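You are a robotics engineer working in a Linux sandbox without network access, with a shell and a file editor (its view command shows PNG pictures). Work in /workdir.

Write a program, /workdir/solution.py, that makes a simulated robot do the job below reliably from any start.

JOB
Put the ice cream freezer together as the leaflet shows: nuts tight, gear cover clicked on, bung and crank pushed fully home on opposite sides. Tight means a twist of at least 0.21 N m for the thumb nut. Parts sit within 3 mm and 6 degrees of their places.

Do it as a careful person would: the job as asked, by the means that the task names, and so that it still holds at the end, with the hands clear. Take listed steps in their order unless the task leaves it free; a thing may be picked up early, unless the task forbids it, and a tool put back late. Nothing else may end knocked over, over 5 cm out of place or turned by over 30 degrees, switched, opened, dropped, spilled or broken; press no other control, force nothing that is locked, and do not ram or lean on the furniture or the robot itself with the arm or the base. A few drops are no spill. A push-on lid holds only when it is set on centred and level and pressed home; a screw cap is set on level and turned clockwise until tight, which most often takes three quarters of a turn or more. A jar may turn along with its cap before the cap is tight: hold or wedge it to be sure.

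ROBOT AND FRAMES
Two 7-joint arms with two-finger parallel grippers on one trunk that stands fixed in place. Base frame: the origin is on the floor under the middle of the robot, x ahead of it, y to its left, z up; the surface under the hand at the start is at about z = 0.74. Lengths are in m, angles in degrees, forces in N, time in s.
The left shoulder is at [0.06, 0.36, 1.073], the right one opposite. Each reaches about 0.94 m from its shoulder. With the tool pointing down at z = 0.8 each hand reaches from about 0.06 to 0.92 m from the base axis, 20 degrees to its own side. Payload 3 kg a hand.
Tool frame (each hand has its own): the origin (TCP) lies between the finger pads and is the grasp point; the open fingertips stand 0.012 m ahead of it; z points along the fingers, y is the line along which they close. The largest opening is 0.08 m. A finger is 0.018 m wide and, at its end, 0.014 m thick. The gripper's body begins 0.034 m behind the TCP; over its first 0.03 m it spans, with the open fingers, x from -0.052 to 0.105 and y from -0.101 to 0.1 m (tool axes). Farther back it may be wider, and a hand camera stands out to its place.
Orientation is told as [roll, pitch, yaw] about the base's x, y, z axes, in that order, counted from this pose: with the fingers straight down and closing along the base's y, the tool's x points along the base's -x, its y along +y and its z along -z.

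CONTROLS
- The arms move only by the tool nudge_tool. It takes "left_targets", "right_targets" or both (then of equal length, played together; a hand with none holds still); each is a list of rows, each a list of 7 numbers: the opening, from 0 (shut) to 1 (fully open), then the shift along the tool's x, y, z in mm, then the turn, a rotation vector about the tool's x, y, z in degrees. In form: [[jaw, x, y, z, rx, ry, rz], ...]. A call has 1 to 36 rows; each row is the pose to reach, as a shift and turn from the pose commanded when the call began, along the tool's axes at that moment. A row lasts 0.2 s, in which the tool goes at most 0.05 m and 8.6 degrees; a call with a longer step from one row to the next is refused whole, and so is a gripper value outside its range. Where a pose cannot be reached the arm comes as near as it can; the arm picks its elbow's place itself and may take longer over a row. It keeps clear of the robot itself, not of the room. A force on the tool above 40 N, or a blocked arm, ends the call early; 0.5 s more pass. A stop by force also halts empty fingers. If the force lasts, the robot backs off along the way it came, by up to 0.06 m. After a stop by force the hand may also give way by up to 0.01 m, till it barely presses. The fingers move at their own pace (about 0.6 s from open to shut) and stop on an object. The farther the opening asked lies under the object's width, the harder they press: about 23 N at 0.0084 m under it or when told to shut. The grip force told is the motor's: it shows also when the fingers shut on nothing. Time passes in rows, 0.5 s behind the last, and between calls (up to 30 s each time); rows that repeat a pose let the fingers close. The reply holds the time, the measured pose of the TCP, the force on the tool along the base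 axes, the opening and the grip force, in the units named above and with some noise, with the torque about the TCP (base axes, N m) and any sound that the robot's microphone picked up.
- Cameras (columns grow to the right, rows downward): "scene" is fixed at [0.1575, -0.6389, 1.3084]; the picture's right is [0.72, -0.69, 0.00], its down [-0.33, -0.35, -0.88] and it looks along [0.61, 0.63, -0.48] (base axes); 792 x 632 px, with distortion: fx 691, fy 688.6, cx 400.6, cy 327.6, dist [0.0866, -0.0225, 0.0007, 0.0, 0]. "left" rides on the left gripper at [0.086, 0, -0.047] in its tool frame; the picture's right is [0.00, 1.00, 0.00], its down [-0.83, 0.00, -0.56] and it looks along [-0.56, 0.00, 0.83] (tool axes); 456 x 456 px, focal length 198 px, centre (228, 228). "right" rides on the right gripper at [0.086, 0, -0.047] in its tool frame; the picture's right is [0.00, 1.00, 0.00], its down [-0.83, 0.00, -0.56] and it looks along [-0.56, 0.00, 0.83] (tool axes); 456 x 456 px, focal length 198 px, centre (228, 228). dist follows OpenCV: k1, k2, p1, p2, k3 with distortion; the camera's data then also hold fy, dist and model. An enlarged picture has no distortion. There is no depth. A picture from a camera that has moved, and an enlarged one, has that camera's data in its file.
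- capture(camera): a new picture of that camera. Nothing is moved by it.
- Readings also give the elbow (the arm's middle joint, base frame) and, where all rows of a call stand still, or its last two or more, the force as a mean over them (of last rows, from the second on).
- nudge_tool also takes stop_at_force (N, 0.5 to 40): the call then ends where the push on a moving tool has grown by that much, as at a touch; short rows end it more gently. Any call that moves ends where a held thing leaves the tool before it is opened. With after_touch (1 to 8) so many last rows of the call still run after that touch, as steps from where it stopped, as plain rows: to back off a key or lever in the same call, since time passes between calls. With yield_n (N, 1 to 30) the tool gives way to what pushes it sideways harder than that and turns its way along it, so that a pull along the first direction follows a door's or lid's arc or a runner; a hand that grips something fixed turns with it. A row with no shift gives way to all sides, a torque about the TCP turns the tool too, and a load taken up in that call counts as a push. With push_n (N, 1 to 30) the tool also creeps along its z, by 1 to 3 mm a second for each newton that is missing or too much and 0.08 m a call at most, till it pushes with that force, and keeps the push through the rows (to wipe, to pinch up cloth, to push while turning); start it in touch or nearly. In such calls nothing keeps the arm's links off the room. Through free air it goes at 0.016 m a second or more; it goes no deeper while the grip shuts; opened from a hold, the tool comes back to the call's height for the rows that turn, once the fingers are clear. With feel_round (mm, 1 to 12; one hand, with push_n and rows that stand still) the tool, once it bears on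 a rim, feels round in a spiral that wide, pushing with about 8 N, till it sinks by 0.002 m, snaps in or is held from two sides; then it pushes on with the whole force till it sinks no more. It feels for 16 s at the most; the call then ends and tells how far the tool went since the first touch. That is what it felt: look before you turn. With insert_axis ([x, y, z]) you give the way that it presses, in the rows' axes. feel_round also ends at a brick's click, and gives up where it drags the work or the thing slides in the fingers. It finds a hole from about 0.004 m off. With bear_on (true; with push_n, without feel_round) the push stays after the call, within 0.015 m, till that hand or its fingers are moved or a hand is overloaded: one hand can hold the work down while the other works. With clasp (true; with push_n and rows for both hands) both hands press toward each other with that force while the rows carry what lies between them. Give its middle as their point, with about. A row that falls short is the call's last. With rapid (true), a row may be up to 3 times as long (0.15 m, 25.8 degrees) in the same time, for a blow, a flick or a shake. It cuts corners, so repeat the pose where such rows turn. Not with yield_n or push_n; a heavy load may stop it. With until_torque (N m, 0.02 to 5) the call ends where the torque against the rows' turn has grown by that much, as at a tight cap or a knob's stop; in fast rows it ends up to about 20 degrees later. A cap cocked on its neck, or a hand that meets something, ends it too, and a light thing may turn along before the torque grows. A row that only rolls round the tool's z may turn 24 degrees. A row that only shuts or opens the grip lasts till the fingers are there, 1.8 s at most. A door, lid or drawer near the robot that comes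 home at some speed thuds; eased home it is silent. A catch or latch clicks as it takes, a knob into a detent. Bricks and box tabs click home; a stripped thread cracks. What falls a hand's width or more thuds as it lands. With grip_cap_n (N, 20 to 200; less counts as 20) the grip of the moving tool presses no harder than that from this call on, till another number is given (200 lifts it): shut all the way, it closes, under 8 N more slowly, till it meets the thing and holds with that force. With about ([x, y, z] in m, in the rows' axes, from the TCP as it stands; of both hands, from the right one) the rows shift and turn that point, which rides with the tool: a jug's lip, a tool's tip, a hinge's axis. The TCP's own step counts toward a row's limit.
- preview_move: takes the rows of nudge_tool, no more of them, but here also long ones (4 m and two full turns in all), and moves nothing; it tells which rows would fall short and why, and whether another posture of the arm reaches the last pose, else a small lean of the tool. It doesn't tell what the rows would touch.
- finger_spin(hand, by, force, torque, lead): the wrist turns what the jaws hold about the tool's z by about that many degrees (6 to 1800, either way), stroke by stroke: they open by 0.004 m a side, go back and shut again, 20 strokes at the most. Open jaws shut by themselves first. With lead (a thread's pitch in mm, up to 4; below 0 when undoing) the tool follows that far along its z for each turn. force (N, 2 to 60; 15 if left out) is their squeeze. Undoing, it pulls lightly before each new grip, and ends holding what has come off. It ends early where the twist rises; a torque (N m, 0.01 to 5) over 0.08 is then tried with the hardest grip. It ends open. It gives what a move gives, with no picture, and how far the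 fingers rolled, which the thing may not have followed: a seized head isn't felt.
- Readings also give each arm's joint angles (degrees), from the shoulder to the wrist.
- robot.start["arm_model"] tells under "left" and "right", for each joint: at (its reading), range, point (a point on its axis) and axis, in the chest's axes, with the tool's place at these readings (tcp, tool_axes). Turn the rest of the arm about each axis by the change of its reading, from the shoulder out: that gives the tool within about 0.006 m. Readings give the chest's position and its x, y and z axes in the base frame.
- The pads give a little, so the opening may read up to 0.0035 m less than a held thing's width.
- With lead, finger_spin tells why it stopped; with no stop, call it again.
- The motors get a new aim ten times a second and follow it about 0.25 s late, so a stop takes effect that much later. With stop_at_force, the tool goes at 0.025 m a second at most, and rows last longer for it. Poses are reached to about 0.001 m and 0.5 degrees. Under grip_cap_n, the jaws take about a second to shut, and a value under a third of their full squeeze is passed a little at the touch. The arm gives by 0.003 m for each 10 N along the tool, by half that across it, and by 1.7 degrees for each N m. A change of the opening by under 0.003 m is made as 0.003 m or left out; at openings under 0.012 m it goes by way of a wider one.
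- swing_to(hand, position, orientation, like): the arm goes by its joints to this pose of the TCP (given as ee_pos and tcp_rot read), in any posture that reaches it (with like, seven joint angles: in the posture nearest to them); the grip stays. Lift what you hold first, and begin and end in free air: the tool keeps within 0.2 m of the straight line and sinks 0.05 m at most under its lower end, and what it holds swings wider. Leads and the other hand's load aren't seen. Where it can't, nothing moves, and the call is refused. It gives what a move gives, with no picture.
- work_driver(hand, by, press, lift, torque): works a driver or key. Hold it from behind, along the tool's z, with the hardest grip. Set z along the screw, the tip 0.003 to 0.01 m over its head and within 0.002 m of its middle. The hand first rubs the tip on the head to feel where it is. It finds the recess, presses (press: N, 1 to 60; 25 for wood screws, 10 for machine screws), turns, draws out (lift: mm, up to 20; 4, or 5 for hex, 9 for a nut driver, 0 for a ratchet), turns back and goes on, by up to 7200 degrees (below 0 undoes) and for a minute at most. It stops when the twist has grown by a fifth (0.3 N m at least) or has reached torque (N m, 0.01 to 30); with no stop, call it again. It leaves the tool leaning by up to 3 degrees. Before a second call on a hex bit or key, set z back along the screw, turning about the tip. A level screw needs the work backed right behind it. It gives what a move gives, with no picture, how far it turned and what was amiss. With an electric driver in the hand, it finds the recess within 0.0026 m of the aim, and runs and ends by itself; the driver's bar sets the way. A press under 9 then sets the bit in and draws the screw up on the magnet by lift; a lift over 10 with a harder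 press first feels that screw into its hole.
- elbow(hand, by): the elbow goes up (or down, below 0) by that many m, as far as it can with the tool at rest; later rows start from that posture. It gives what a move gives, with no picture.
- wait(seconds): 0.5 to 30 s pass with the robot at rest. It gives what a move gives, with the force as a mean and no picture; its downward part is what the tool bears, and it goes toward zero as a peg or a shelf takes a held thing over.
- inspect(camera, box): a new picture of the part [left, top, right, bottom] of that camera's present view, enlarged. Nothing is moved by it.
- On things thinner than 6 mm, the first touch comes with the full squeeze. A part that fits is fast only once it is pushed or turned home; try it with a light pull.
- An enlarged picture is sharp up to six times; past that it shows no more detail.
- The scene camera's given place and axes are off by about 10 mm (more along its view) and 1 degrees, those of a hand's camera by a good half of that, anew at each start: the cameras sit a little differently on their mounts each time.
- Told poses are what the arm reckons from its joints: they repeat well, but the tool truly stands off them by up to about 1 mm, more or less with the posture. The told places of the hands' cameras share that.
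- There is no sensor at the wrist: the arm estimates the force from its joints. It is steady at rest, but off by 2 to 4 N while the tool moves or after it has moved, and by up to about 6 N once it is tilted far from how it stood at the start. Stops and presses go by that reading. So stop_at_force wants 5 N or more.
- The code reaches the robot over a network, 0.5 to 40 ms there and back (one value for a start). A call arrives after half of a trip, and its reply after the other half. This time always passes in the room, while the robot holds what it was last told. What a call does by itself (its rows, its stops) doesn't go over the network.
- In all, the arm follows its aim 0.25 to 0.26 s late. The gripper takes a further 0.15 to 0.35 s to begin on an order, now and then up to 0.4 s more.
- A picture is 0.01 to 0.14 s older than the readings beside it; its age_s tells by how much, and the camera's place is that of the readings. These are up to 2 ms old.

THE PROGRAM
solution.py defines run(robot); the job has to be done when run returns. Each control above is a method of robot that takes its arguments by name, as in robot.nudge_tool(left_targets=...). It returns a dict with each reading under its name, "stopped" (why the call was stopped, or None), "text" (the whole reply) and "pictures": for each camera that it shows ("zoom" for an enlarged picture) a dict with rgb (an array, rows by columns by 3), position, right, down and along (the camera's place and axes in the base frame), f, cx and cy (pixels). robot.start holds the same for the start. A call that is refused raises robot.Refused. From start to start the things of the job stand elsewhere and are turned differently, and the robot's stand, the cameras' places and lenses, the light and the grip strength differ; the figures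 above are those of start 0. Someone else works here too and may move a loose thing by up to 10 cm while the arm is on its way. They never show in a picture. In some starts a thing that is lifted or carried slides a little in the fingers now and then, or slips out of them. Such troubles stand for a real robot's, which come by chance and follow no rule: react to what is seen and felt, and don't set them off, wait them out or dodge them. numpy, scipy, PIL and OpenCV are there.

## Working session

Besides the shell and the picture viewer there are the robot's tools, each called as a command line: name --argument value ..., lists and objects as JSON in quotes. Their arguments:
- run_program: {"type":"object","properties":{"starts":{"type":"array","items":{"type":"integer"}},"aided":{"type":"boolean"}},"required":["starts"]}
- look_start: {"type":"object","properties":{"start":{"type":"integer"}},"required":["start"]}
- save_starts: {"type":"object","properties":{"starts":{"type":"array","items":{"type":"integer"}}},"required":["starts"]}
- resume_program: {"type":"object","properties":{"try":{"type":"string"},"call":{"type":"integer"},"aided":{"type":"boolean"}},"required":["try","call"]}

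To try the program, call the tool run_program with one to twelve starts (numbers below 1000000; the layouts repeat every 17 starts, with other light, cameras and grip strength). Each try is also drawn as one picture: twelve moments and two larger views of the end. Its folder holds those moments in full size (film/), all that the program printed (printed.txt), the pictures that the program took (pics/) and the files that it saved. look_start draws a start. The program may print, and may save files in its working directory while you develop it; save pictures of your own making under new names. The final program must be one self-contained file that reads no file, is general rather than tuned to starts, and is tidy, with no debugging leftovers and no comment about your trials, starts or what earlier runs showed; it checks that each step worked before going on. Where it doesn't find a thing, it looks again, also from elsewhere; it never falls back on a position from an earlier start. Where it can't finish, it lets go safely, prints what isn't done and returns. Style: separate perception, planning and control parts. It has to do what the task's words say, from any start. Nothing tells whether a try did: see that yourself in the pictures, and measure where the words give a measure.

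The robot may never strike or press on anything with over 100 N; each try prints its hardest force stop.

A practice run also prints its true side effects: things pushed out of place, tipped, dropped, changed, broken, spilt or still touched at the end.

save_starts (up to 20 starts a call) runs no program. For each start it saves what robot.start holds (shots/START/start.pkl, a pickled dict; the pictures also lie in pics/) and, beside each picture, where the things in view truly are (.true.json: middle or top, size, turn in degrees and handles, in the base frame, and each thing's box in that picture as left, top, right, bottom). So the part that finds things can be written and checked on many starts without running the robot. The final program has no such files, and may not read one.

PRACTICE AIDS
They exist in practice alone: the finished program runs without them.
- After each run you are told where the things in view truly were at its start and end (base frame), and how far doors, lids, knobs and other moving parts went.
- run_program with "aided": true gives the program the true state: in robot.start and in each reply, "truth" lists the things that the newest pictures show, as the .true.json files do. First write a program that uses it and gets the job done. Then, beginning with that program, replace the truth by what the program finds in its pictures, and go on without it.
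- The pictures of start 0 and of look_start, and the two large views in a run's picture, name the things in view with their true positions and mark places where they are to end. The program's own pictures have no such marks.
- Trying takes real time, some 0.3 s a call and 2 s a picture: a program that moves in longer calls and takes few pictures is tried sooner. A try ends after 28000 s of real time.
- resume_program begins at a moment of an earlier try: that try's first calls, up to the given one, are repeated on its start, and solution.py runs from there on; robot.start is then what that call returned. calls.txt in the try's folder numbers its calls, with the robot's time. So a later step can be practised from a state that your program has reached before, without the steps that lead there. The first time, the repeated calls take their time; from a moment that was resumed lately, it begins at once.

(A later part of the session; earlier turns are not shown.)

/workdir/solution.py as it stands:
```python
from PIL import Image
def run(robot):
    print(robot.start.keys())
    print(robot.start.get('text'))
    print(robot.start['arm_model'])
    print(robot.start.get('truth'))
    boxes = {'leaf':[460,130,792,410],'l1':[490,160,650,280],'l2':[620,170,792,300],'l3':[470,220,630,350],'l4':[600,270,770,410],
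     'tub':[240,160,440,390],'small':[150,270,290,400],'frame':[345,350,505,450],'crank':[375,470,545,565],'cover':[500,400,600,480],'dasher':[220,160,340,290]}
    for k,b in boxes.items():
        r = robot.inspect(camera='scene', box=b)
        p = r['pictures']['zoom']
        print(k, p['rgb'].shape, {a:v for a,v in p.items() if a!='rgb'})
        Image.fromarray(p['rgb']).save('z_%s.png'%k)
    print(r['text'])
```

View /workdir/runs/001_start0/z_leaf.png

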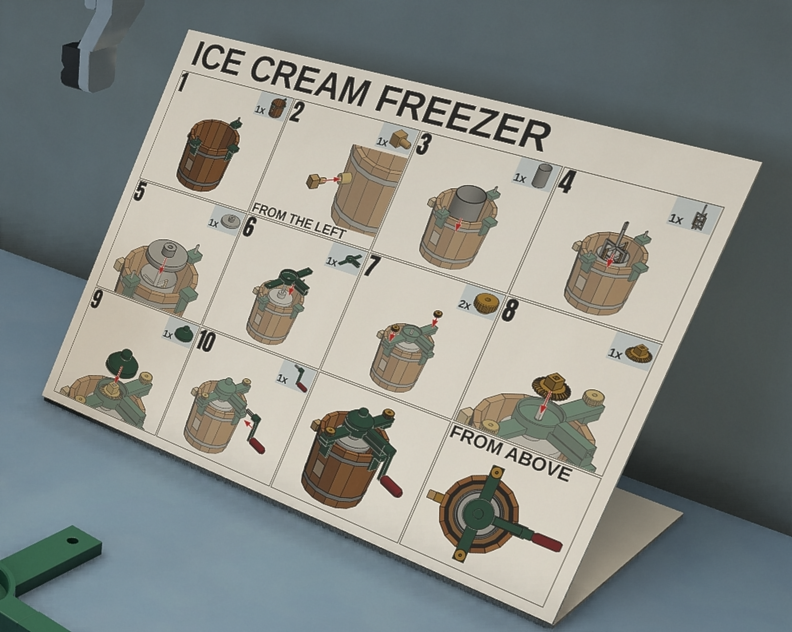

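View /workdir/runs/001_start0/film.png

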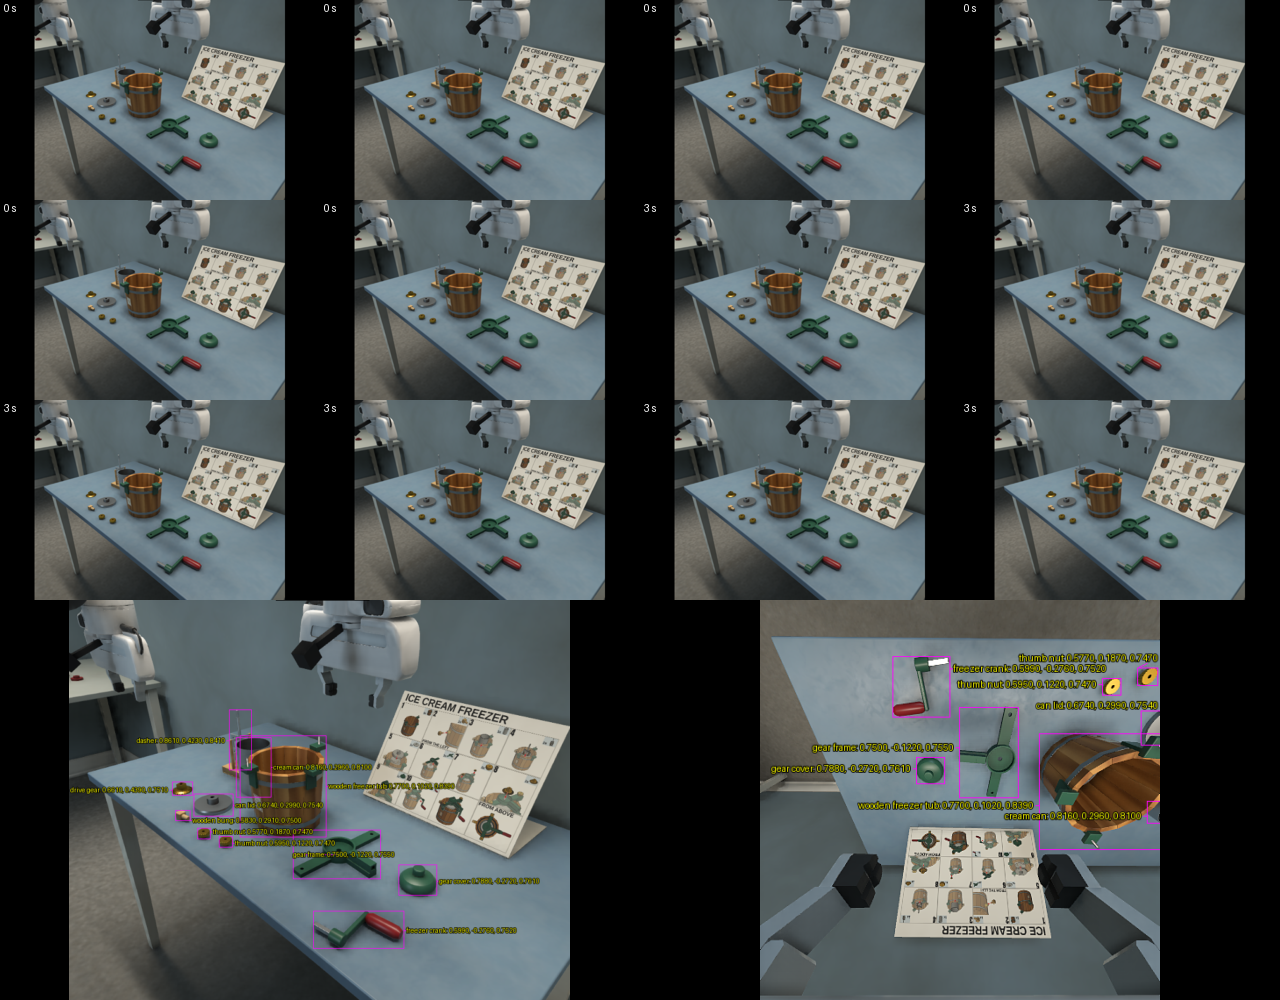

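View /workdir/runs/001_start0/z_l1.png

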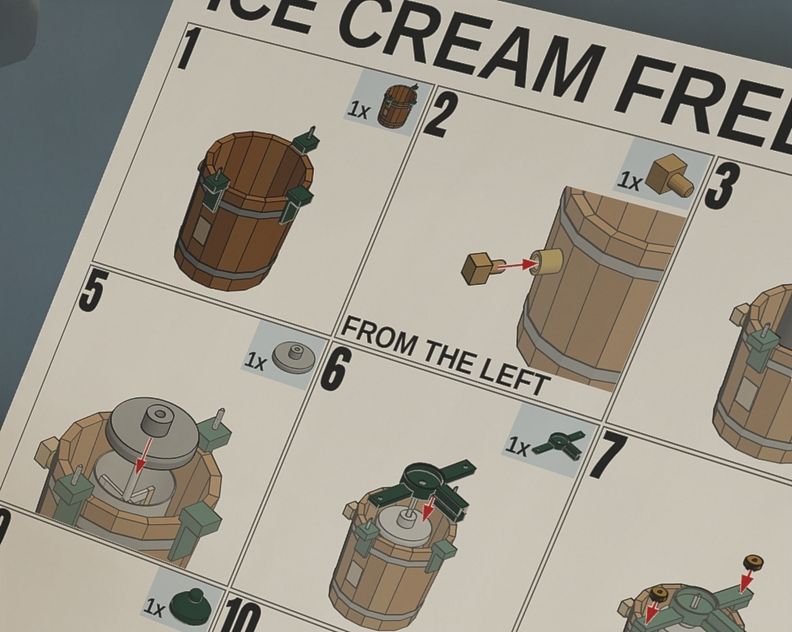

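View /workdir/runs/001_start0/z_l2.png

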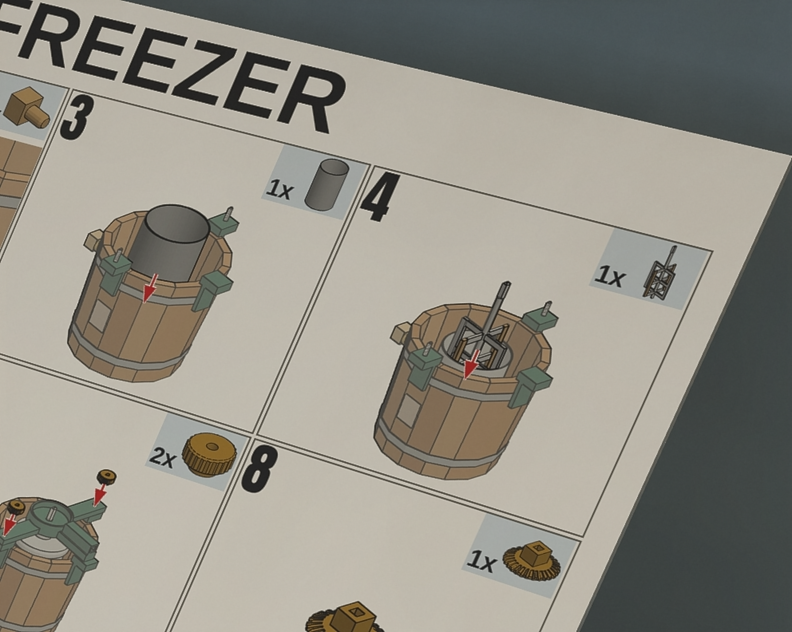

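View /workdir/runs/001_start0/z_l3.png

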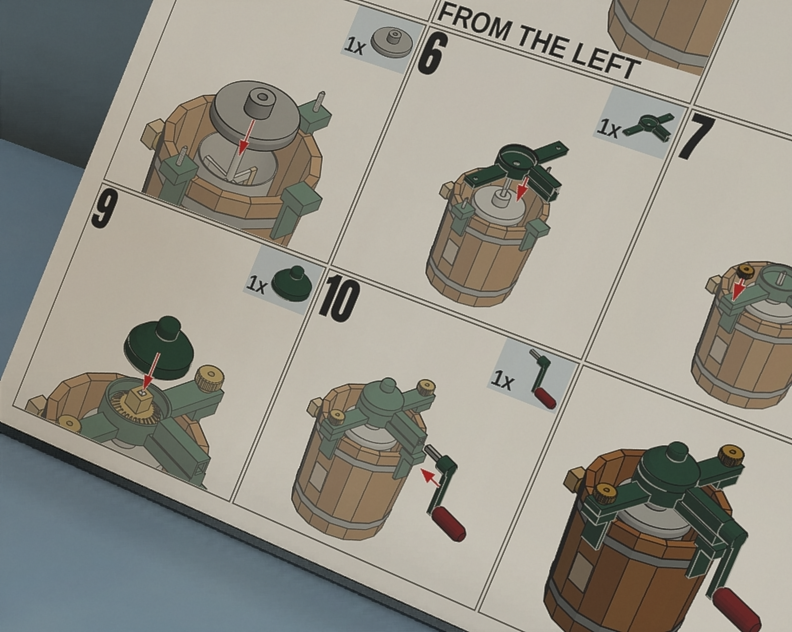

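View /workdir/runs/001_start0/z_l4.png

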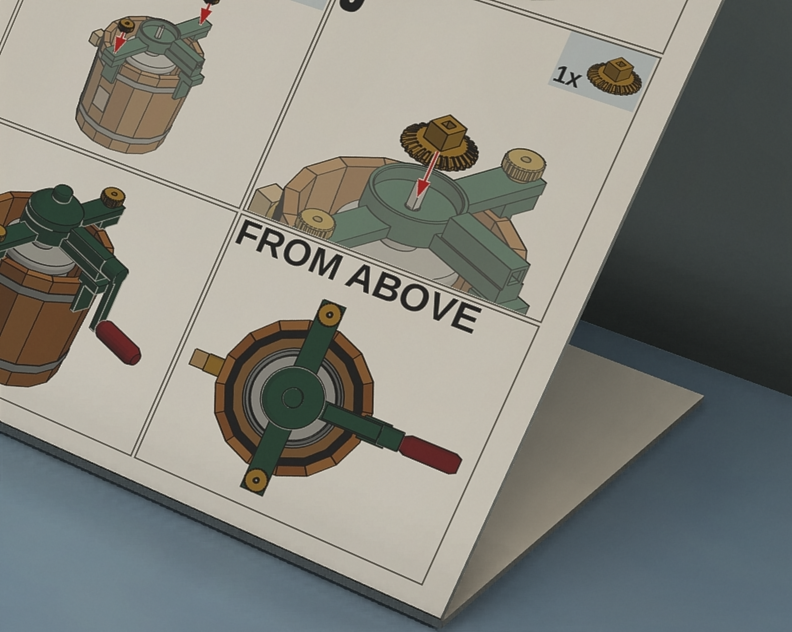

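View /workdir/runs/001_start0/z_tub.png

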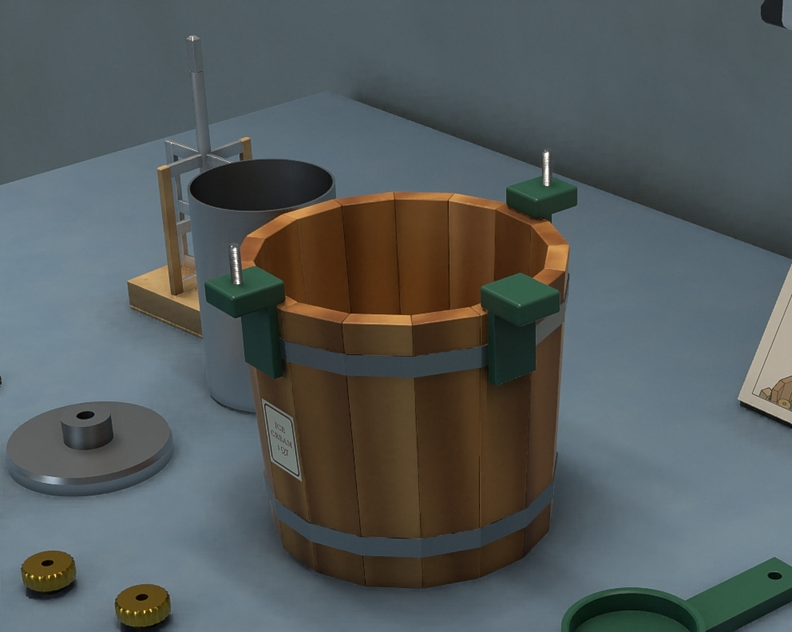

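View /workdir/runs/001_start0/z_small.png

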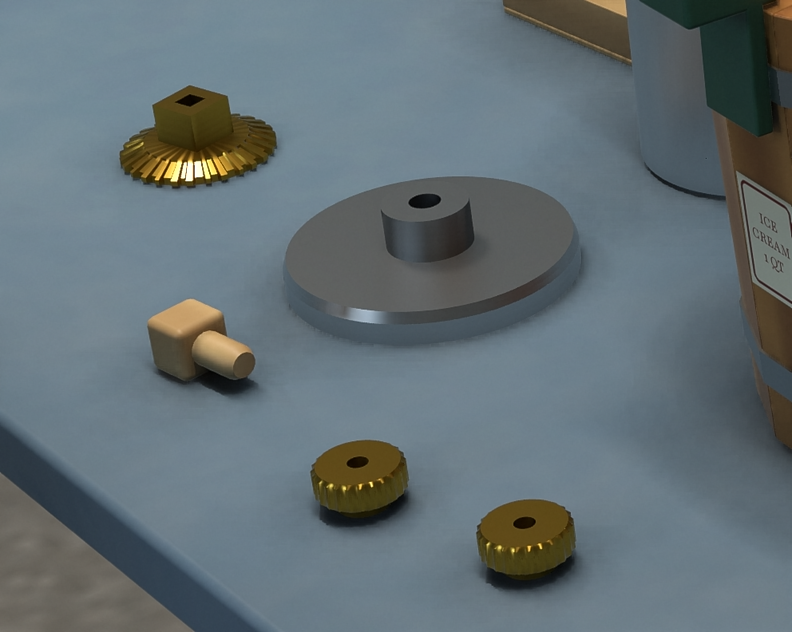

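View /workdir/runs/001_start0/z_frame.png

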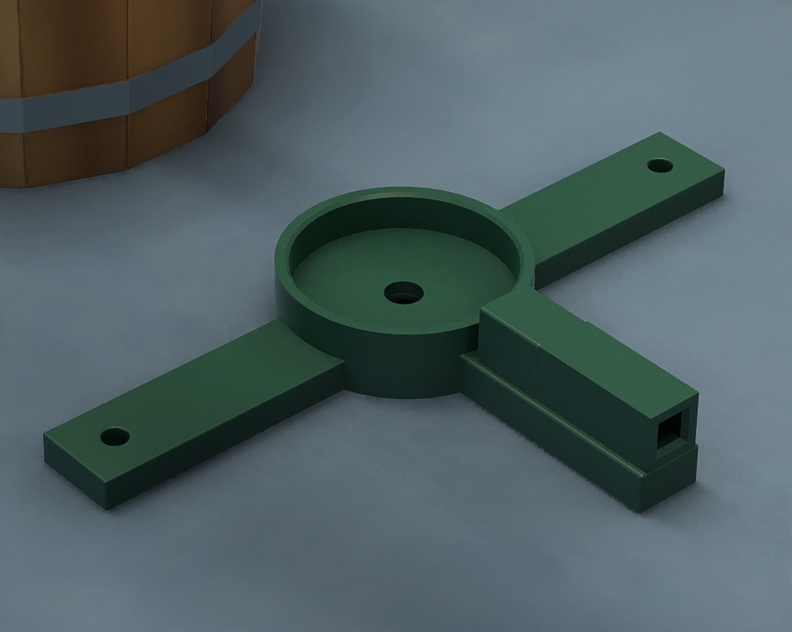

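View /workdir/runs/001_start0/z_crank.png

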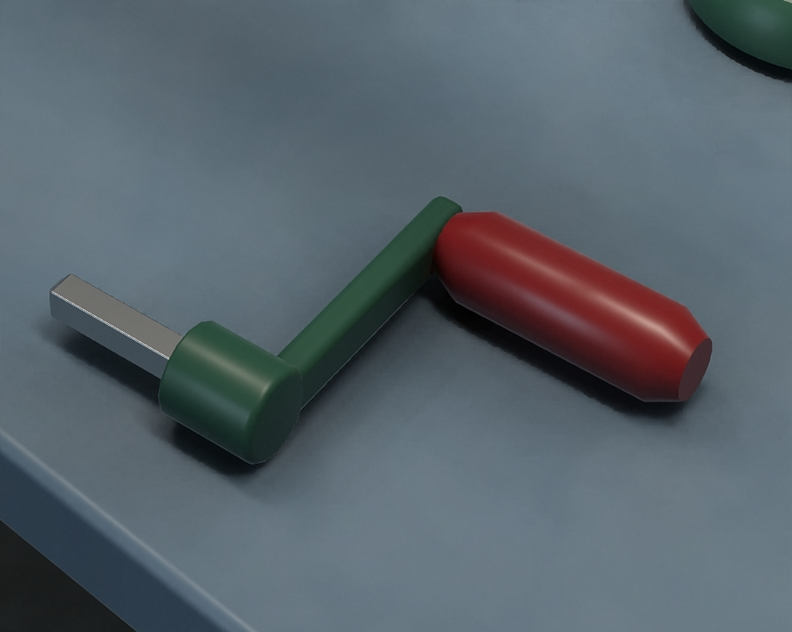

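View /workdir/runs/001_start0/z_dasher.png

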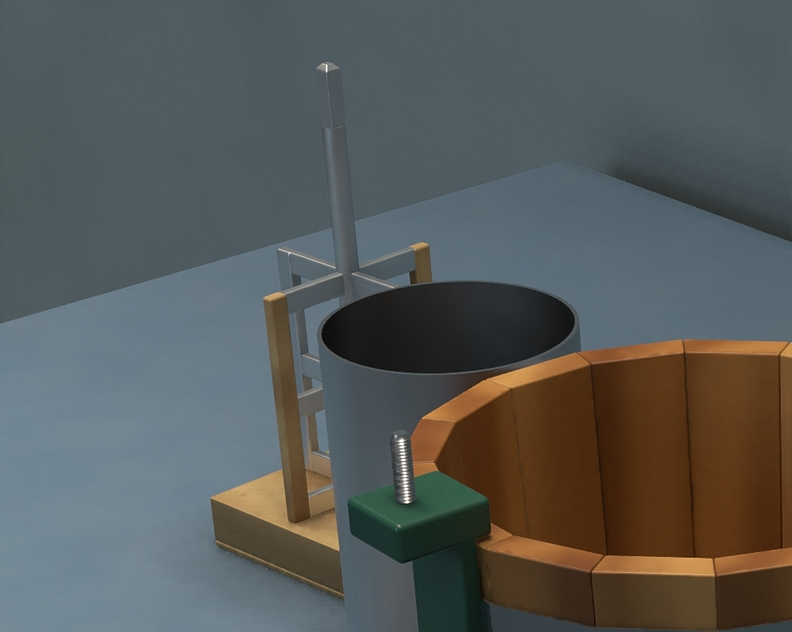

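```bash
cd /workdir; cat > lay.py <<'EOF'
import pickle, json, numpy as np
from PIL import Image
ims=[]
for s in range(17):
    d=pickle.load(open(f'shots/{s}/start.pkl','rb'))
    th={}
    for c in ['scene','left','right']:
        for t in json.load(open(f'shots/{s}/pics/000_{c}.true.json'))['things']:
            th[(t['name'],tuple(t['centre']))]=t
    print('==',s,d['left_ee_pos'],d['left_tcp_rot'],d['right_ee_pos'],d['right_tcp_rot'],d['chest position'],d['pictures']['scene']['position'], d['pictures']['scene']['rgb'].shape, d['pictures']['scene']['f'],d['pictures']['left']['f'])
    print('   '+'; '.join(f"{k[0].split()[-1]} {t['centre'][0]:.3f},{t['centre'][1]:.3f} {t['yaw']:.0f}" for k,t in sorted(th.items())), [t['foot_top_z'] for k,t in th.items() if 'tub' in k[0]])
    ims.append(Image.fromarray(d['pictures']['scene']['rgb']).resize((495,395)))
W=Image.new('RGB',(495*3,395*3))
for i in range(9): W.paste(ims[i],(495*(i%3),395*(i//3)))
W.save('pics/lay_a.png')
W=Image.new('RGB',(495*3,395*3))
for i in range(9,17): W.paste(ims[i],(495*(i%3),395*((i-9)//3)))
W.save('pics/lay_b.png')
EOF
python3 lay.py
```

```text
== 0 [0.5163, 0.283, 1.0792] [0.0, 0.0, 0.0] [0.6626, -0.1933, 1.1392] [0.0, -0.1, -0.1] [0.0002, -0.0001, 1.073] [ 0.1575 -0.6389  1.3084] (632, 792, 3) 691.0 197.8
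   lid 0.674,0.299 -87; can 0.816,0.296 -102; dasher 0.861,0.423 -85; gear 0.661,0.439 -73; crank 0.599,-0.276 -83; cover 0.788,-0.272 33; frame 0.750,-0.122 -95; nut 0.577,0.187 31; nut 0.595,0.122 -29; bung 0.583,0.291 -81; tub 0.770,0.102 -94 [[0.74, 0.939]]
== 1 [0.534, 0.1666, 1.1147] [0.0, 0.0, -0.1] [0.4927, -0.2071, 1.0693] [0.0, 0.0, 0.0] [-0.0, 0.0001, 1.0729] [-0.0726  1.0744  1.2039] (632, 792, 3) 861.9 197.8
   lid 0.666,0.331 -91; can 0.800,0.302 -78; dasher 0.790,0.429 -96; gear 0.587,0.436 -82; crank 0.684,-0.297 -68; cover 0.838,-0.323 -13; frame 0.747,-0.123 -82; nut 0.584,0.031 -2; nut 0.595,0.160 -4; bung 0.592,0.221 -92; tub 0.806,0.104 -84 [[0.74, 0.939]]
== 2 [0.5333, 0.2255, 1.1284] [0.0, 0.0, 0.0] [0.6295, -0.2583, 1.108] [0.0, 0.0, 0.0] [-0.0, -0.0001, 1.0729] [0.1198 0.6791 1.3105] (632, 792, 3) 633.2 197.8
   lid 0.610,0.335 -72; can 0.772,0.303 -100; dasher 0.796,0.458 -129; gear 0.659,0.486 -108; crank 0.722,-0.274 -95; cover 0.852,-0.310 -12; frame 0.759,-0.146 -91; nut 0.563,0.184 -26; nut 0.643,0.032 0; bung 0.637,0.233 -115; tub 0.811,0.087 -97 [[0.74, 0.939]]
== 3 [0.4993, 0.218, 1.1057] [0.0, 0.0, 0.0] [0.6463, -0.2618, 1.1065] [0.0, 0.0, 0.0] [-0.0001, -0.0002, 1.0729] [0.1416 0.7779 1.1371] (632, 792, 3) 637.5 197.8
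   lid 0.629,0.340 -104; can 0.799,0.300 -89; dasher 0.789,0.439 -63; gear 0.621,0.471 -99; crank 0.654,-0.267 -114; cover 0.867,-0.292 -9; frame 0.775,-0.149 -90; nut 0.554,0.076 2; nut 0.560,-0.007 -6; bung 0.596,0.151 -85; tub 0.774,0.088 -111 [[0.74, 0.939]]
== 4 [0.596, 0.2786, 1.1458] [-0.1, -0.1, 0.0] [0.5691, -0.1741, 1.0635] [0.0, 0.0, 0.0] [-0.0001, 0.0001, 1.0731] [ 0.4729 -1.1392  1.3721] (632, 792, 3) 861.9 197.8
   lid 0.671,0.331 -94; can 0.822,0.306 -95; dasher 0.837,0.444 -95; gear 0.701,0.479 -73; crank 0.719,-0.280 -100; cover 0.921,-0.296 -22; frame 0.807,-0.126 -92; nut 0.567,0.065 16; nut 0.579,0.151 18; bung 0.598,0.237 -123; tub 0.771,0.109 -82 [[0.74, 0.939]]
== 5 [0.6049, 0.1808, 1.0715] [0.0, 0.0, 0.0] [0.4835, -0.1996, 1.1049] [0.0, 0.0, 0.0] [-0.0001, 0.0002, 1.073] [ 0.1283 -1.0837  1.2325] (632, 792, 3) 861.9 197.8
   lid 0.668,0.359 -102; can 0.832,0.298 -65; dasher 0.884,0.461 -87; gear 0.700,0.482 -89; crank 0.663,-0.269 -65; cover 0.843,-0.307 7; frame 0.775,-0.149 -90; nut 0.568,0.171 -16; nut 0.589,-0.025 -21; bung 0.689,0.260 -119; tub 0.802,0.079 -81 [[0.74, 0.939]]
== 6 [0.5445, 0.1759, 1.0896] [0.0, 0.1, 0.0] [0.6341, -0.2028, 1.0697] [0.0, 0.0, 0.0] [0.0, 0.0, 1.073] [0.0141 0.7554 1.1111] (632, 792, 3) 752.4 197.8
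   lid 0.681,0.300 -86; can 0.816,0.300 -71; dasher 0.910,0.447 -118; gear 0.620,0.436 -95; crank 0.608,-0.152 -93; cover 0.846,-0.301 -4; frame 0.775,-0.149 -90; nut 0.566,0.124 -12; nut 0.593,0.008 -19; bung 0.598,0.290 -99; tub 0.765,0.087 -103 [[0.74, 0.939]]
== 7 [0.61, 0.2746, 1.1184] [0.0, 0.0, 0.0] [0.5648, -0.2717, 1.0672] [-0.1, 0.0, 0.1] [0.0001, 0.0001, 1.0731] [ 0.5116 -0.8345  1.292 ] (632, 792, 3) 675.3 197.8
   lid 0.691,0.303 -83; can 0.821,0.287 -95; dasher 0.909,0.438 -80; gear 0.671,0.443 -125; crank 0.631,-0.285 -94; cover 0.788,-0.313 -25; frame 0.825,-0.127 -93; nut 0.557,0.179 -6; nut 0.576,-0.015 32; bung 0.594,0.246 -81; tub 0.772,0.095 -85 [[0.74, 0.939]]
== 8 [0.4888, 0.2129, 1.0499] [0.0, 0.0, -0.2] [0.6492, -0.2339, 1.1062] [0.0, 0.0, 0.0] [0.0, 0.0, 1.0731] [-0.0757 -0.9332  1.3303] (632, 792, 3) 861.9 197.8
   lid 0.612,0.324 -88; can 0.815,0.307 -95; dasher 0.755,0.465 -71; gear 0.615,0.467 -78; crank 0.672,-0.289 -108; cover 0.842,-0.271 15; frame 0.763,-0.119 -95; nut 0.555,0.080 3; nut 0.567,0.135 17; bung 0.586,0.189 -67; tub 0.751,0.118 -88 [[0.74, 0.939]]
== 9 [0.531, 0.2407, 1.0766] [0.0, 0.0, 0.0] [0.5367, -0.2599, 1.0516] [0.0, 0.0, 0.0] [0.0, 0.0001, 1.073] [ 0.481  -1.1078  1.3677] (632, 792, 3) 861.9 197.8
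   lid 0.649,0.325 -96; can 0.951,0.278 -92; dasher 0.778,0.322 -83; block 0.778,0.322 -83; gear 0.570,0.434 -92; crank 0.709,-0.240 -63; cover 0.839,-0.300 3; frame 0.775,-0.149 -90; nut 0.558,0.128 -11; nut 0.614,0.124 11; bung 0.561,0.250 -100; tub 0.805,0.082 -97 [[0.74, 0.939]]
== 10 [0.5687, 0.2796, 1.1061] [0.0, 0.0, 0.0] [0.6163, -0.2967, 1.0831] [0.0, 0.0, 0.0] [-0.0, -0.0001, 1.073] [ 0.2657 -0.7572  1.1088] (632, 792, 3) 716.7 197.8
   lid 0.678,0.329 -98; can 0.801,0.306 -92; dasher 0.784,0.479 -116; gear 0.567,0.420 -93; crank 0.713,-0.326 -122; cover 0.882,-0.268 -8; frame 0.749,-0.135 -89; nut 0.575,0.062 -24; nut 0.579,0.184 -2; bung 0.614,0.133 -72; tub 0.794,0.096 -75 [[0.74, 0.939]]
== 11 [0.5868, 0.2575, 1.064] [0.0, 0.0, 0.0] [0.5723, -0.2747, 1.1457] [0.1, 0.0, 0.0] [0.0, -0.0001, 1.0733] [-0.1612  0.9918  1.173 ] (632, 792, 3) 861.9 197.8
   lid 0.631,0.356 -95; can 0.775,0.306 -105; dasher 0.791,0.455 -116; block 0.791,0.455 -116; gear 0.631,0.467 -81; crank 0.694,-0.236 -113; cover 0.854,-0.298 25; frame 0.767,-0.137 -87; nut 0.577,0.106 -31; nut 0.681,0.245 2; bung 0.559,0.254 -93; tub 0.752,0.082 -84 [[0.74, 0.939]]
== 12 [0.6191, 0.2216, 1.0688] [-0.1, -0.1, 0.0] [0.5915, -0.2142, 1.1415] [0.0, 0.0, 0.0] [0.0002, 0.0001, 1.073] [ 0.3059 -0.69    1.2502] (632, 792, 3) 824.5 197.8
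   lid 0.656,0.347 -91; can 0.792,0.278 -82; dasher 0.877,0.457 -81; gear 0.766,0.490 -78; crank 0.672,-0.167 -103; cover 0.823,-0.313 -12; frame 0.775,-0.149 -90; nut 0.590,0.077 32; nut 0.620,0.128 -3; bung 0.643,0.228 -100; tub 0.788,0.062 -85 [[0.74, 0.939]]
== 13 [0.5103, 0.1597, 1.0762] [0.0, 0.0, 0.0] [0.6301, -0.2559, 1.1145] [0.0, 0.0, 0.0] [0.0001, -0.0, 1.073] [0.3634 0.9175 1.2803] (632, 792, 3) 708.8 197.8
   lid 0.642,0.351 -72; can 0.802,0.298 -99; dasher 0.822,0.452 -75; gear 0.634,0.474 -91; crank 0.628,-0.272 -73; cover 0.780,-0.322 -15; frame 0.667,-0.161 -98; nut 0.577,0.002 3; nut 0.605,0.116 -9; bung 0.557,0.244 -108; tub 0.787,0.097 -79 [[0.74, 0.939]]
== 14 [0.6054, 0.2784, 1.1213] [0.1, 0.1, 0.0] [0.6388, -0.2456, 1.0787] [0.0, 0.0, 0.0] [0.0001, -0.0, 1.0729] [-0.216   0.8938  1.4831] (632, 792, 3) 861.9 197.8
   lid 0.685,0.320 -75; can 0.818,0.277 -95; dasher 0.839,0.441 -96; gear 0.621,0.459 -113; crank 0.628,-0.245 -64; cover 0.869,-0.308 -8; frame 0.775,-0.149 -90; nut 0.569,0.148 3; nut 0.611,0.053 26; bung 0.568,0.257 -78; tub 0.792,0.074 -102 [[0.74, 0.939]]
== 15 [0.5067, 0.2245, 1.071] [0.0, 0.0, 0.0] [0.5374, -0.2585, 1.1086] [0.0, 0.0, 0.0] [-0.0002, -0.0, 1.0731] [ 0.1765 -0.6363  1.2728] (632, 792, 3) 734.5 197.8
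   lid 0.669,0.331 -98; can 0.847,0.308 -94; dasher 0.863,0.454 -60; gear 0.651,0.435 -94; crank 0.712,-0.317 -61; cover 0.857,-0.311 15; frame 0.791,-0.142 -90; nut 0.594,0.050 -15; nut 0.624,0.139 -6; bung 0.561,0.140 -67; tub 0.786,0.077 -85 [[0.74, 0.939]]
== 16 [0.557, 0.2569, 1.1077] [0.0, 0.0, 0.0] [0.6223, -0.2011, 1.0621] [0.0, 0.0, 0.0] [0.0002, 0.0, 1.0731] [ 0.0094 -0.9795  1.3647] (632, 792, 3) 861.9 197.8
   lid 0.682,0.309 -87; can 0.818,0.307 -102; dasher 0.776,0.457 -74; gear 0.626,0.473 -64; crank 0.660,-0.313 -80; cover 0.898,-0.302 -4; frame 0.735,-0.138 -91; nut 0.605,0.084 -35; nut 0.606,0.141 19; bung 0.564,0.263 -68; tub 0.801,0.073 -95 [[0.74, 0.939]]
```

View /workdir/pics/lay_a.png

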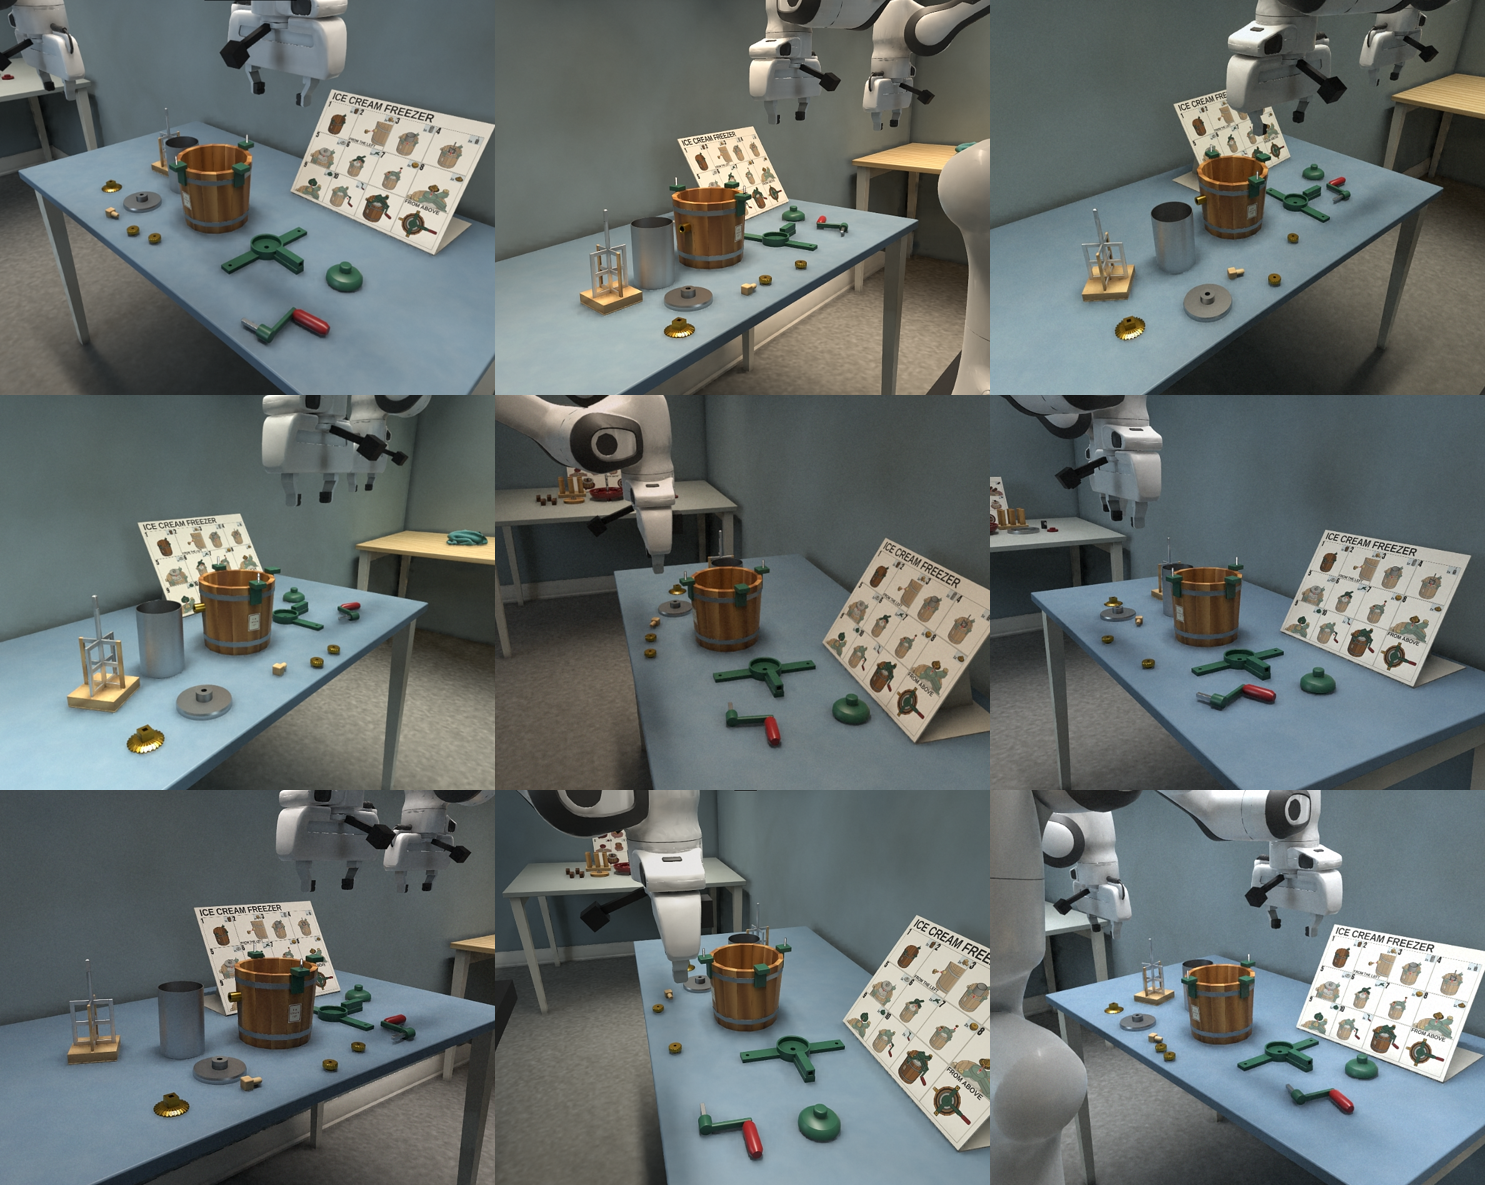

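View /workdir/pics/lay_b.png

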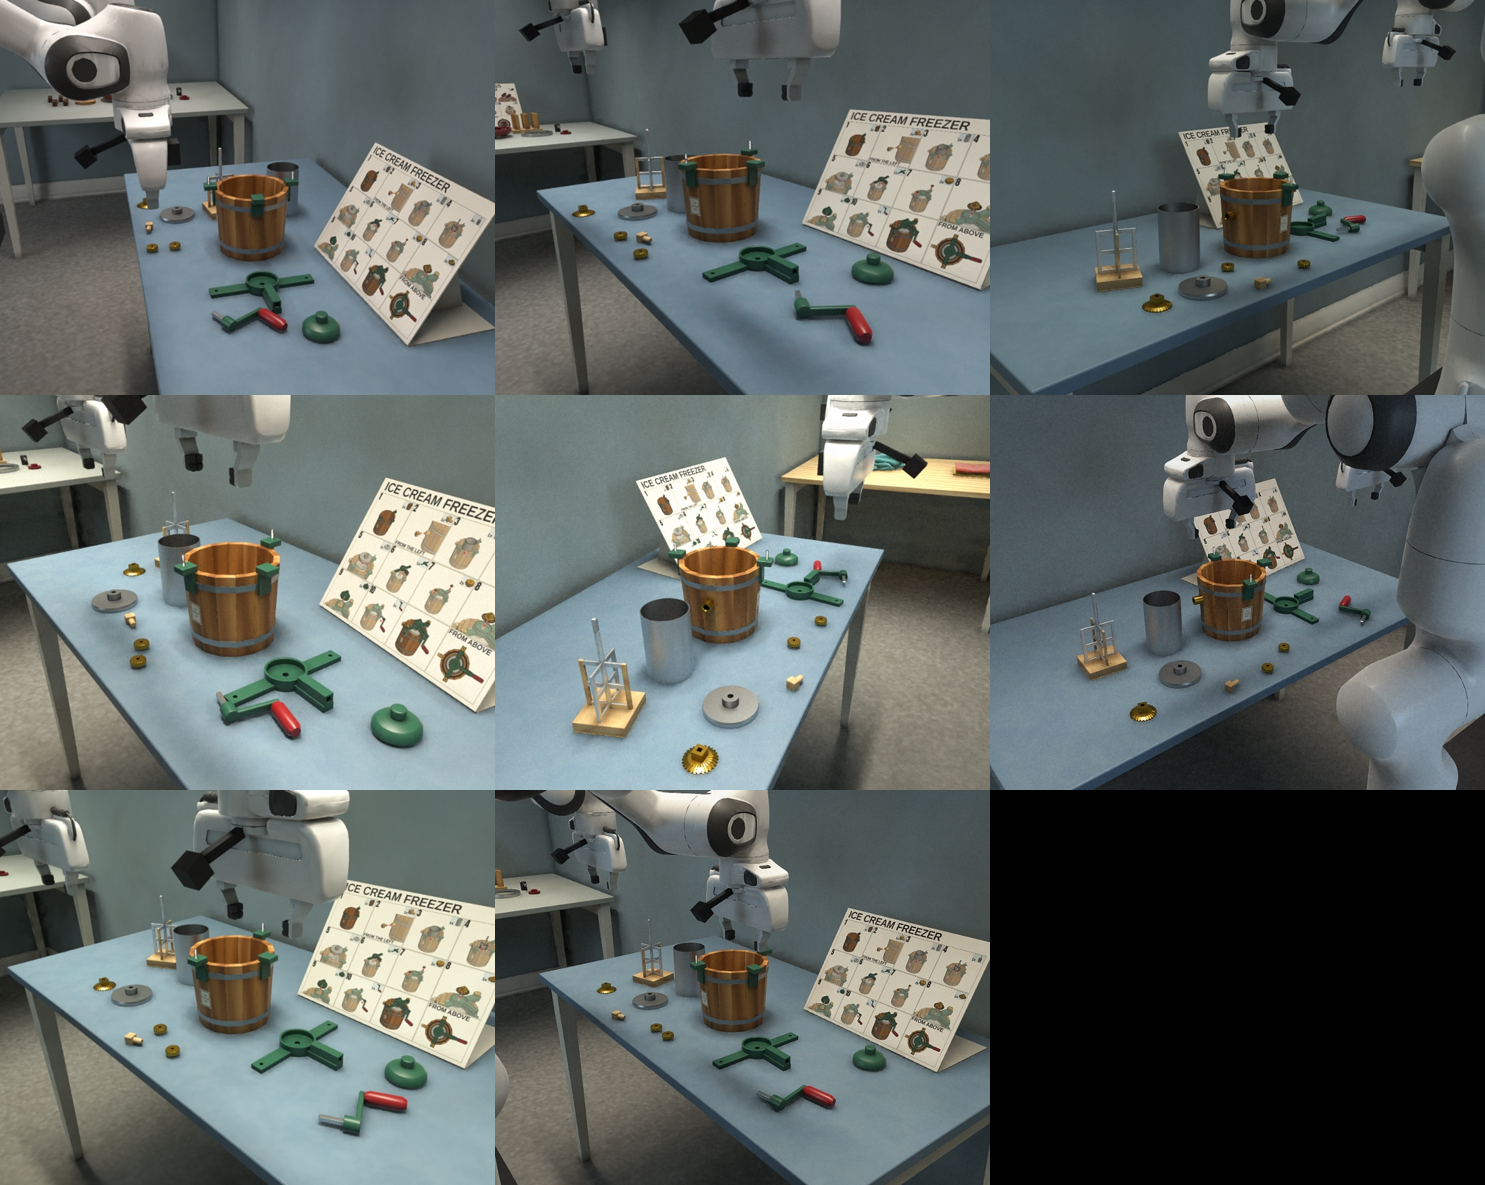

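```bash
mkdir -p /workdir/dev; cd /workdir/dev; cat > base0.py <<'EOF'
import numpy as np, pickle, time
from scipy.spatial.transform import Rotation as Rot
R0 = np.diag([-1.0, 1.0, -1.0])
def rpy(r,p,y): return Rot.from_euler('xyz',[r,p,y],degrees=True).as_matrix()@R0
def to_rpy(R): return Rot.from_matrix(R@R0).as_euler('xyz',degrees=True)
CAM_P=np.array([0.086,0,-0.047]); CAM_A=np.array([-0.562,0,0.827])
class Bot:
    def __init__(s,robot):
        s.r=robot; s.last=robot.start; s.jaw={'left':1.0,'right':1.0}; s.shots=[]
    def pose(s,h):
        return np.array(s.last[h+'_ee_pos']), rpy(*s.last[h+'_tcp_rot'])
    def rows(s,h,p,R,step=0.04,turn=7.5,jaw=None):
        p0,Ra=s.pose(h)
        d=Ra.T@(np.array(p)-p0); rv=Rot.from_matrix(Ra.T@R).as_rotvec(degrees=True)
        n=int(max(1,np.ceil(np.linalg.norm(d)/step),np.ceil(np.linalg.norm(rv)/turn)))
        j=s.jaw[h] if jaw is None else jaw
        s.jaw[h]=j
        return [[j]+list(d*1000*k/n)+list(rv*k/n) for k in range(1,n+1)]
    def go(s,h,p,R,step=0.04,turn=7.5,jaw=None,**kw):
        while True:
            rows=s.rows(h,p,R,step,turn,jaw)
            s.last=s.r.nudge_tool(**{h+'_targets':rows[:36]},**kw)
            if len(rows)<=36 or s.last['stopped']: break
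        q,Q=s.pose(h)
        print('go',h,np.round(p,4),np.round(to_rpy(R),1),'err',np.round((q-p)*1000,1),np.round(Rot.from_matrix(Q@R.T).as_rotvec(degrees=True),2),s.last['stopped'],s.last[h+'_contact_force'],s.last[h+'_joint angles'])
        return s.last
    def zoom(s,h,point,radius,tag):
        p,R=s.pose(h)
        c=p+R@CAM_P; al=R@CAM_A; ri=R[:,1]; dn=np.cross(al,ri)
        v=np.array(point)-c; z=v@al
        u=228+197.8*(v@ri)/z; w=228+197.8*(v@dn)/z; r=min(228,max(38,197.8*radius/z))
        u=np.clip(u,r,456-r); w=np.clip(w,r,456-r)
        t=time.time()
        s.last=s.r.inspect(camera=h,box=[int(u-r),int(w-r),int(u+r),int(w+r)])
        s.keep(tag,h,s.last['pictures']['zoom'])
    def keep(s,tag,h,pic):
        s.shots.append(dict(tag=tag,hand=h,pic=pic,read={k:v for k,v in s.last.items() if k not in('pictures',)}))
    def save(s): pickle.dump(s.shots,open('shots.pkl','wb'))
def aim(point,dist,yaw,pitch=0):
    R=rpy(0,pitch,yaw)
    return np.array(point)-dist*(R@CAM_A)-R@CAM_P,R
EOF
cat > e1.py <<'EOF'
def run(robot):
    b=Bot(robot)
    T={}
    for t in robot.start['truth']:
        k=t['name'].split()[-1]
        T[k if k not in T else k+'2']=np.array(t['centre'])
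    r=b.go('right',[0.6,-0.3,1.05],rpy(0,0,0)); print(r.keys(), r['pictures'].keys()); print(r['text'])
    for name,rad in [('crank',0.085),('cover',0.05),('frame',0.13)]:
        for yaw,pitch in [(0,0),(60,0),(-40,20)]:
            p,R=aim(T[name],0.22 if name!='frame' else 0.28,yaw,pitch)
            b.go('right',p,R)
            b.zoom('right',T[name],rad,name)
            if name=='frame':
                b.zoom('right',T[name]+[0,0.03,0],0.05,name)
                b.zoom('right',T[name]+[0,-0.06,0],0.05,name)
    b.go('right',[0.55,-0.35,1.1],rpy(0,0,0))
    for name,rad in [('nut',0.02),('bung',0.025),('lid',0.06),('gear',0.04)]:
        for yaw,pitch in [(0,0),(-50,0),(40,20)]:
            p,R=aim(T[name],0.2 if name!='lid' else 0.28,yaw,pitch)
            b.go('left',p,R)
            b.zoom('left',T[name],rad,name)
    b.go('left',[0.6,0.4,1.05],rpy(0,0,0))
    for name,rad in [('dasher',0.11),('can',0.1),('tub',0.15)]:
        for yaw,pitch in [(0,0),(-60,0),(0,25)]:
            p,R=aim(T[name],0.30,yaw,pitch)
            p[2]=max(p[2],1.0)
            b.go('left',p,R)
            b.zoom('left',T[name],rad,name)
            if name=='dasher':
                b.zoom('left',T[name]+[0,0,0.08],0.03,name)
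                b.zoom('left',T[name]+[0,0,-0.07],0.05,name)
            if name=='can':
                b.zoom('left',T[name]+[0,0,-0.05],0.05,name)
            if name=='tub':
                b.zoom('left',T[name]+[0,0,-0.08],0.07,name)
                b.zoom('left',T[name]+[0,0.1,0.0],0.04,name)
    b.save()
EOF
cat base0.py e1.py > ../solution.py
```

```text
(no output)
```

run_program --starts '[0]' --aided true

```text
start 0: the program crashed; ended at 3 s after 3 calls; force stops 0; side effects: none; picture: runs/003_start0/film.png
truly, at the start (base frame, m): wooden freezer tub middle [0.77, 0.102, 0.839], turned -94.0 degrees; cream can middle [0.816, 0.296, 0.81], turned -102.0 degrees; dasher middle [0.861, 0.423, 0.841], turned -85.0 degrees; can lid middle [0.674, 0.299, 0.754], turned -87.0 degrees; gear frame middle [0.75, -0.122, 0.755], turned -95.0 degrees; drive gear middle [0.661, 0.439, 0.751], turned -73.0 degrees; freezer crank middle [0.599, -0.276, 0.752], turned -83.0 degrees; wooden bung middle [0.583, 0.291, 0.75], turned -81.0 degrees; gear cover middle [0.788, -0.272, 0.761], turned 33.0 degrees; thumb nut middle [0.577, 0.187, 0.747], turned 31.0 degrees; thumb nut middle [0.595, 0.122, 0.747], turned -29.0 degrees
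truly, at the end (base frame, m): wooden freezer tub middle [0.77, 0.102, 0.839], turned -94.0 degrees; cream can middle [0.816, 0.296, 0.81], turned -102.0 degrees; dasher middle [0.861, 0.423, 0.841], turned -85.0 degrees; can lid middle [0.674, 0.299, 0.754], turned -87.0 degrees; gear frame middle [0.75, -0.122, 0.755], turned -95.0 degrees; drive gear middle [0.661, 0.439, 0.751], turned -73.0 degrees; freezer crank middle [0.599, -0.276, 0.752], turned -83.0 degrees; wooden bung middle [0.583, 0.291, 0.75], turned -81.0 degrees; gear cover middle [0.788, -0.272, 0.761], turned 33.0 degrees; thumb nut middle [0.577, 0.187, 0.747], turned 31.0 degrees; thumb nut middle [0.595, 0.122, 0.747], turned -29.0 degrees
go right [ 0.6  -0.3   1.05] [0. 0. 0.] err [-0.5  0.  -0.6] [ 0.1 -0.1 -0.1] None [-2.4, -0.6, 1.5] [5.8, 0.4, 0.5, 121.5, 0.1, 58.0, 6.3]
dict_keys(['stopped', 'text', 'clock', 'left_ee_pos', 'left_tcp_rot', 'left_contact_force', 'left_wrist_torque', 'left_finger_gap', 'left_grip_force', 'left_joint angles', 'left_elbow', 'right_ee_pos', 'right_tcp_rot', 'right_contact_force', 'right_wrist_torque', 'right_finger_gap', 'right_grip_force', 'right_joint angles', 'right_elbow', "right joints allow a turn about the tool's z of", 'chest position', 'chest axes', 'truth', 'pictures']) dict_keys([])
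clock: 1.4
left_ee_pos: [0.5164, 0.2832, 1.0791]
left_tcp_rot: [0.0, 0.0, 0.0]
left_contact_force: [-0.3, 0.2, -0.4]
left_wrist_torque: [-0.2, -0.07, -0.06]
left_finger_gap: 0.0799
left_grip_force: 0.0
left_joint angles: [4.2, -14.9, 5.1, 133.7, 1.5, 61.1, 8.4]
left_elbow: [0.0581, 0.353, 1.4001]
right_ee_pos: [0.5995, -0.3, 1.0494]
right_tcp_rot: [0.1, -0.1, -0.1]
right_contact_force: [-2.4, -0.6, 1.5]
right_wrist_torque: [0.15, -0.27, 0.0]
right_finger_gap: 0.0799
right_grip_force: 0.0
right_joint angles: [5.8, 0.4, 0.5, 121.5, 0.1, 58.0, 6.3]
right_elbow: [0.1441, -0.3509, 1.388]
right joints allow a turn about the tool's z of: [110.0, -210.0]
chest position: [0.0002, 0.0002, 1.073]
chest axes: [[1.0, 0.0, 0.0], [0.0, 1.0, -0.0002], [0.0, 0.0002, 1.0]]
go right [ 0.5614 -0.276   0.8869] [0. 0. 0.] err [-0.1 -0.7  0.7] [-0.  -0.1 -0.1] None [-2.4, -0.6, 3.2] [7.5, 10.5, 1.9, 135.9, -0.7, 33.5, 10.0]
Traceback (most recent call last):
  File "solution.py", line 52, in run
    b.go('right',p,R)
    ~~~~^^^^^^^^^^^^^
  File "solution.py", line 21, in go
    rows=s.rows(h,p,R,step,turn,jaw)
  File "solution.py", line 13, in rows
    p0,Ra=s.pose(h)
          ~~~~~~^^^
  File "solution.py", line 11, in pose
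    return np.array(s.last[h+'_ee_pos']), rpy(*s.last[h+'_tcp_rot'])
                    ~~~~~~^^^^^^^^^^^^^
KeyError: 'right_ee_pos'
```

```bash
cd /workdir/dev; python3 - <<'EOF'
s=open('base0.py').read()
s=s.replace("""        s.last=s.r.inspect(camera=h,box=[int(u-r),int(w-r),int(u+r),int(w+r)])
        s.keep(tag,h,s.last['pictures']['zoom'])""","""        a=s.r.inspect(camera=h,box=[int(u-r),int(w-r),int(u+r),int(w+r)])
        if not s.shots: print(a.keys(),a['text'])
        s.keep(tag,h,a['pictures']['zoom'])""")
open('base0.py','w').write(s)
EOF
cat base0.py e1.py > ../solution.py
```

```text
(no output)
```

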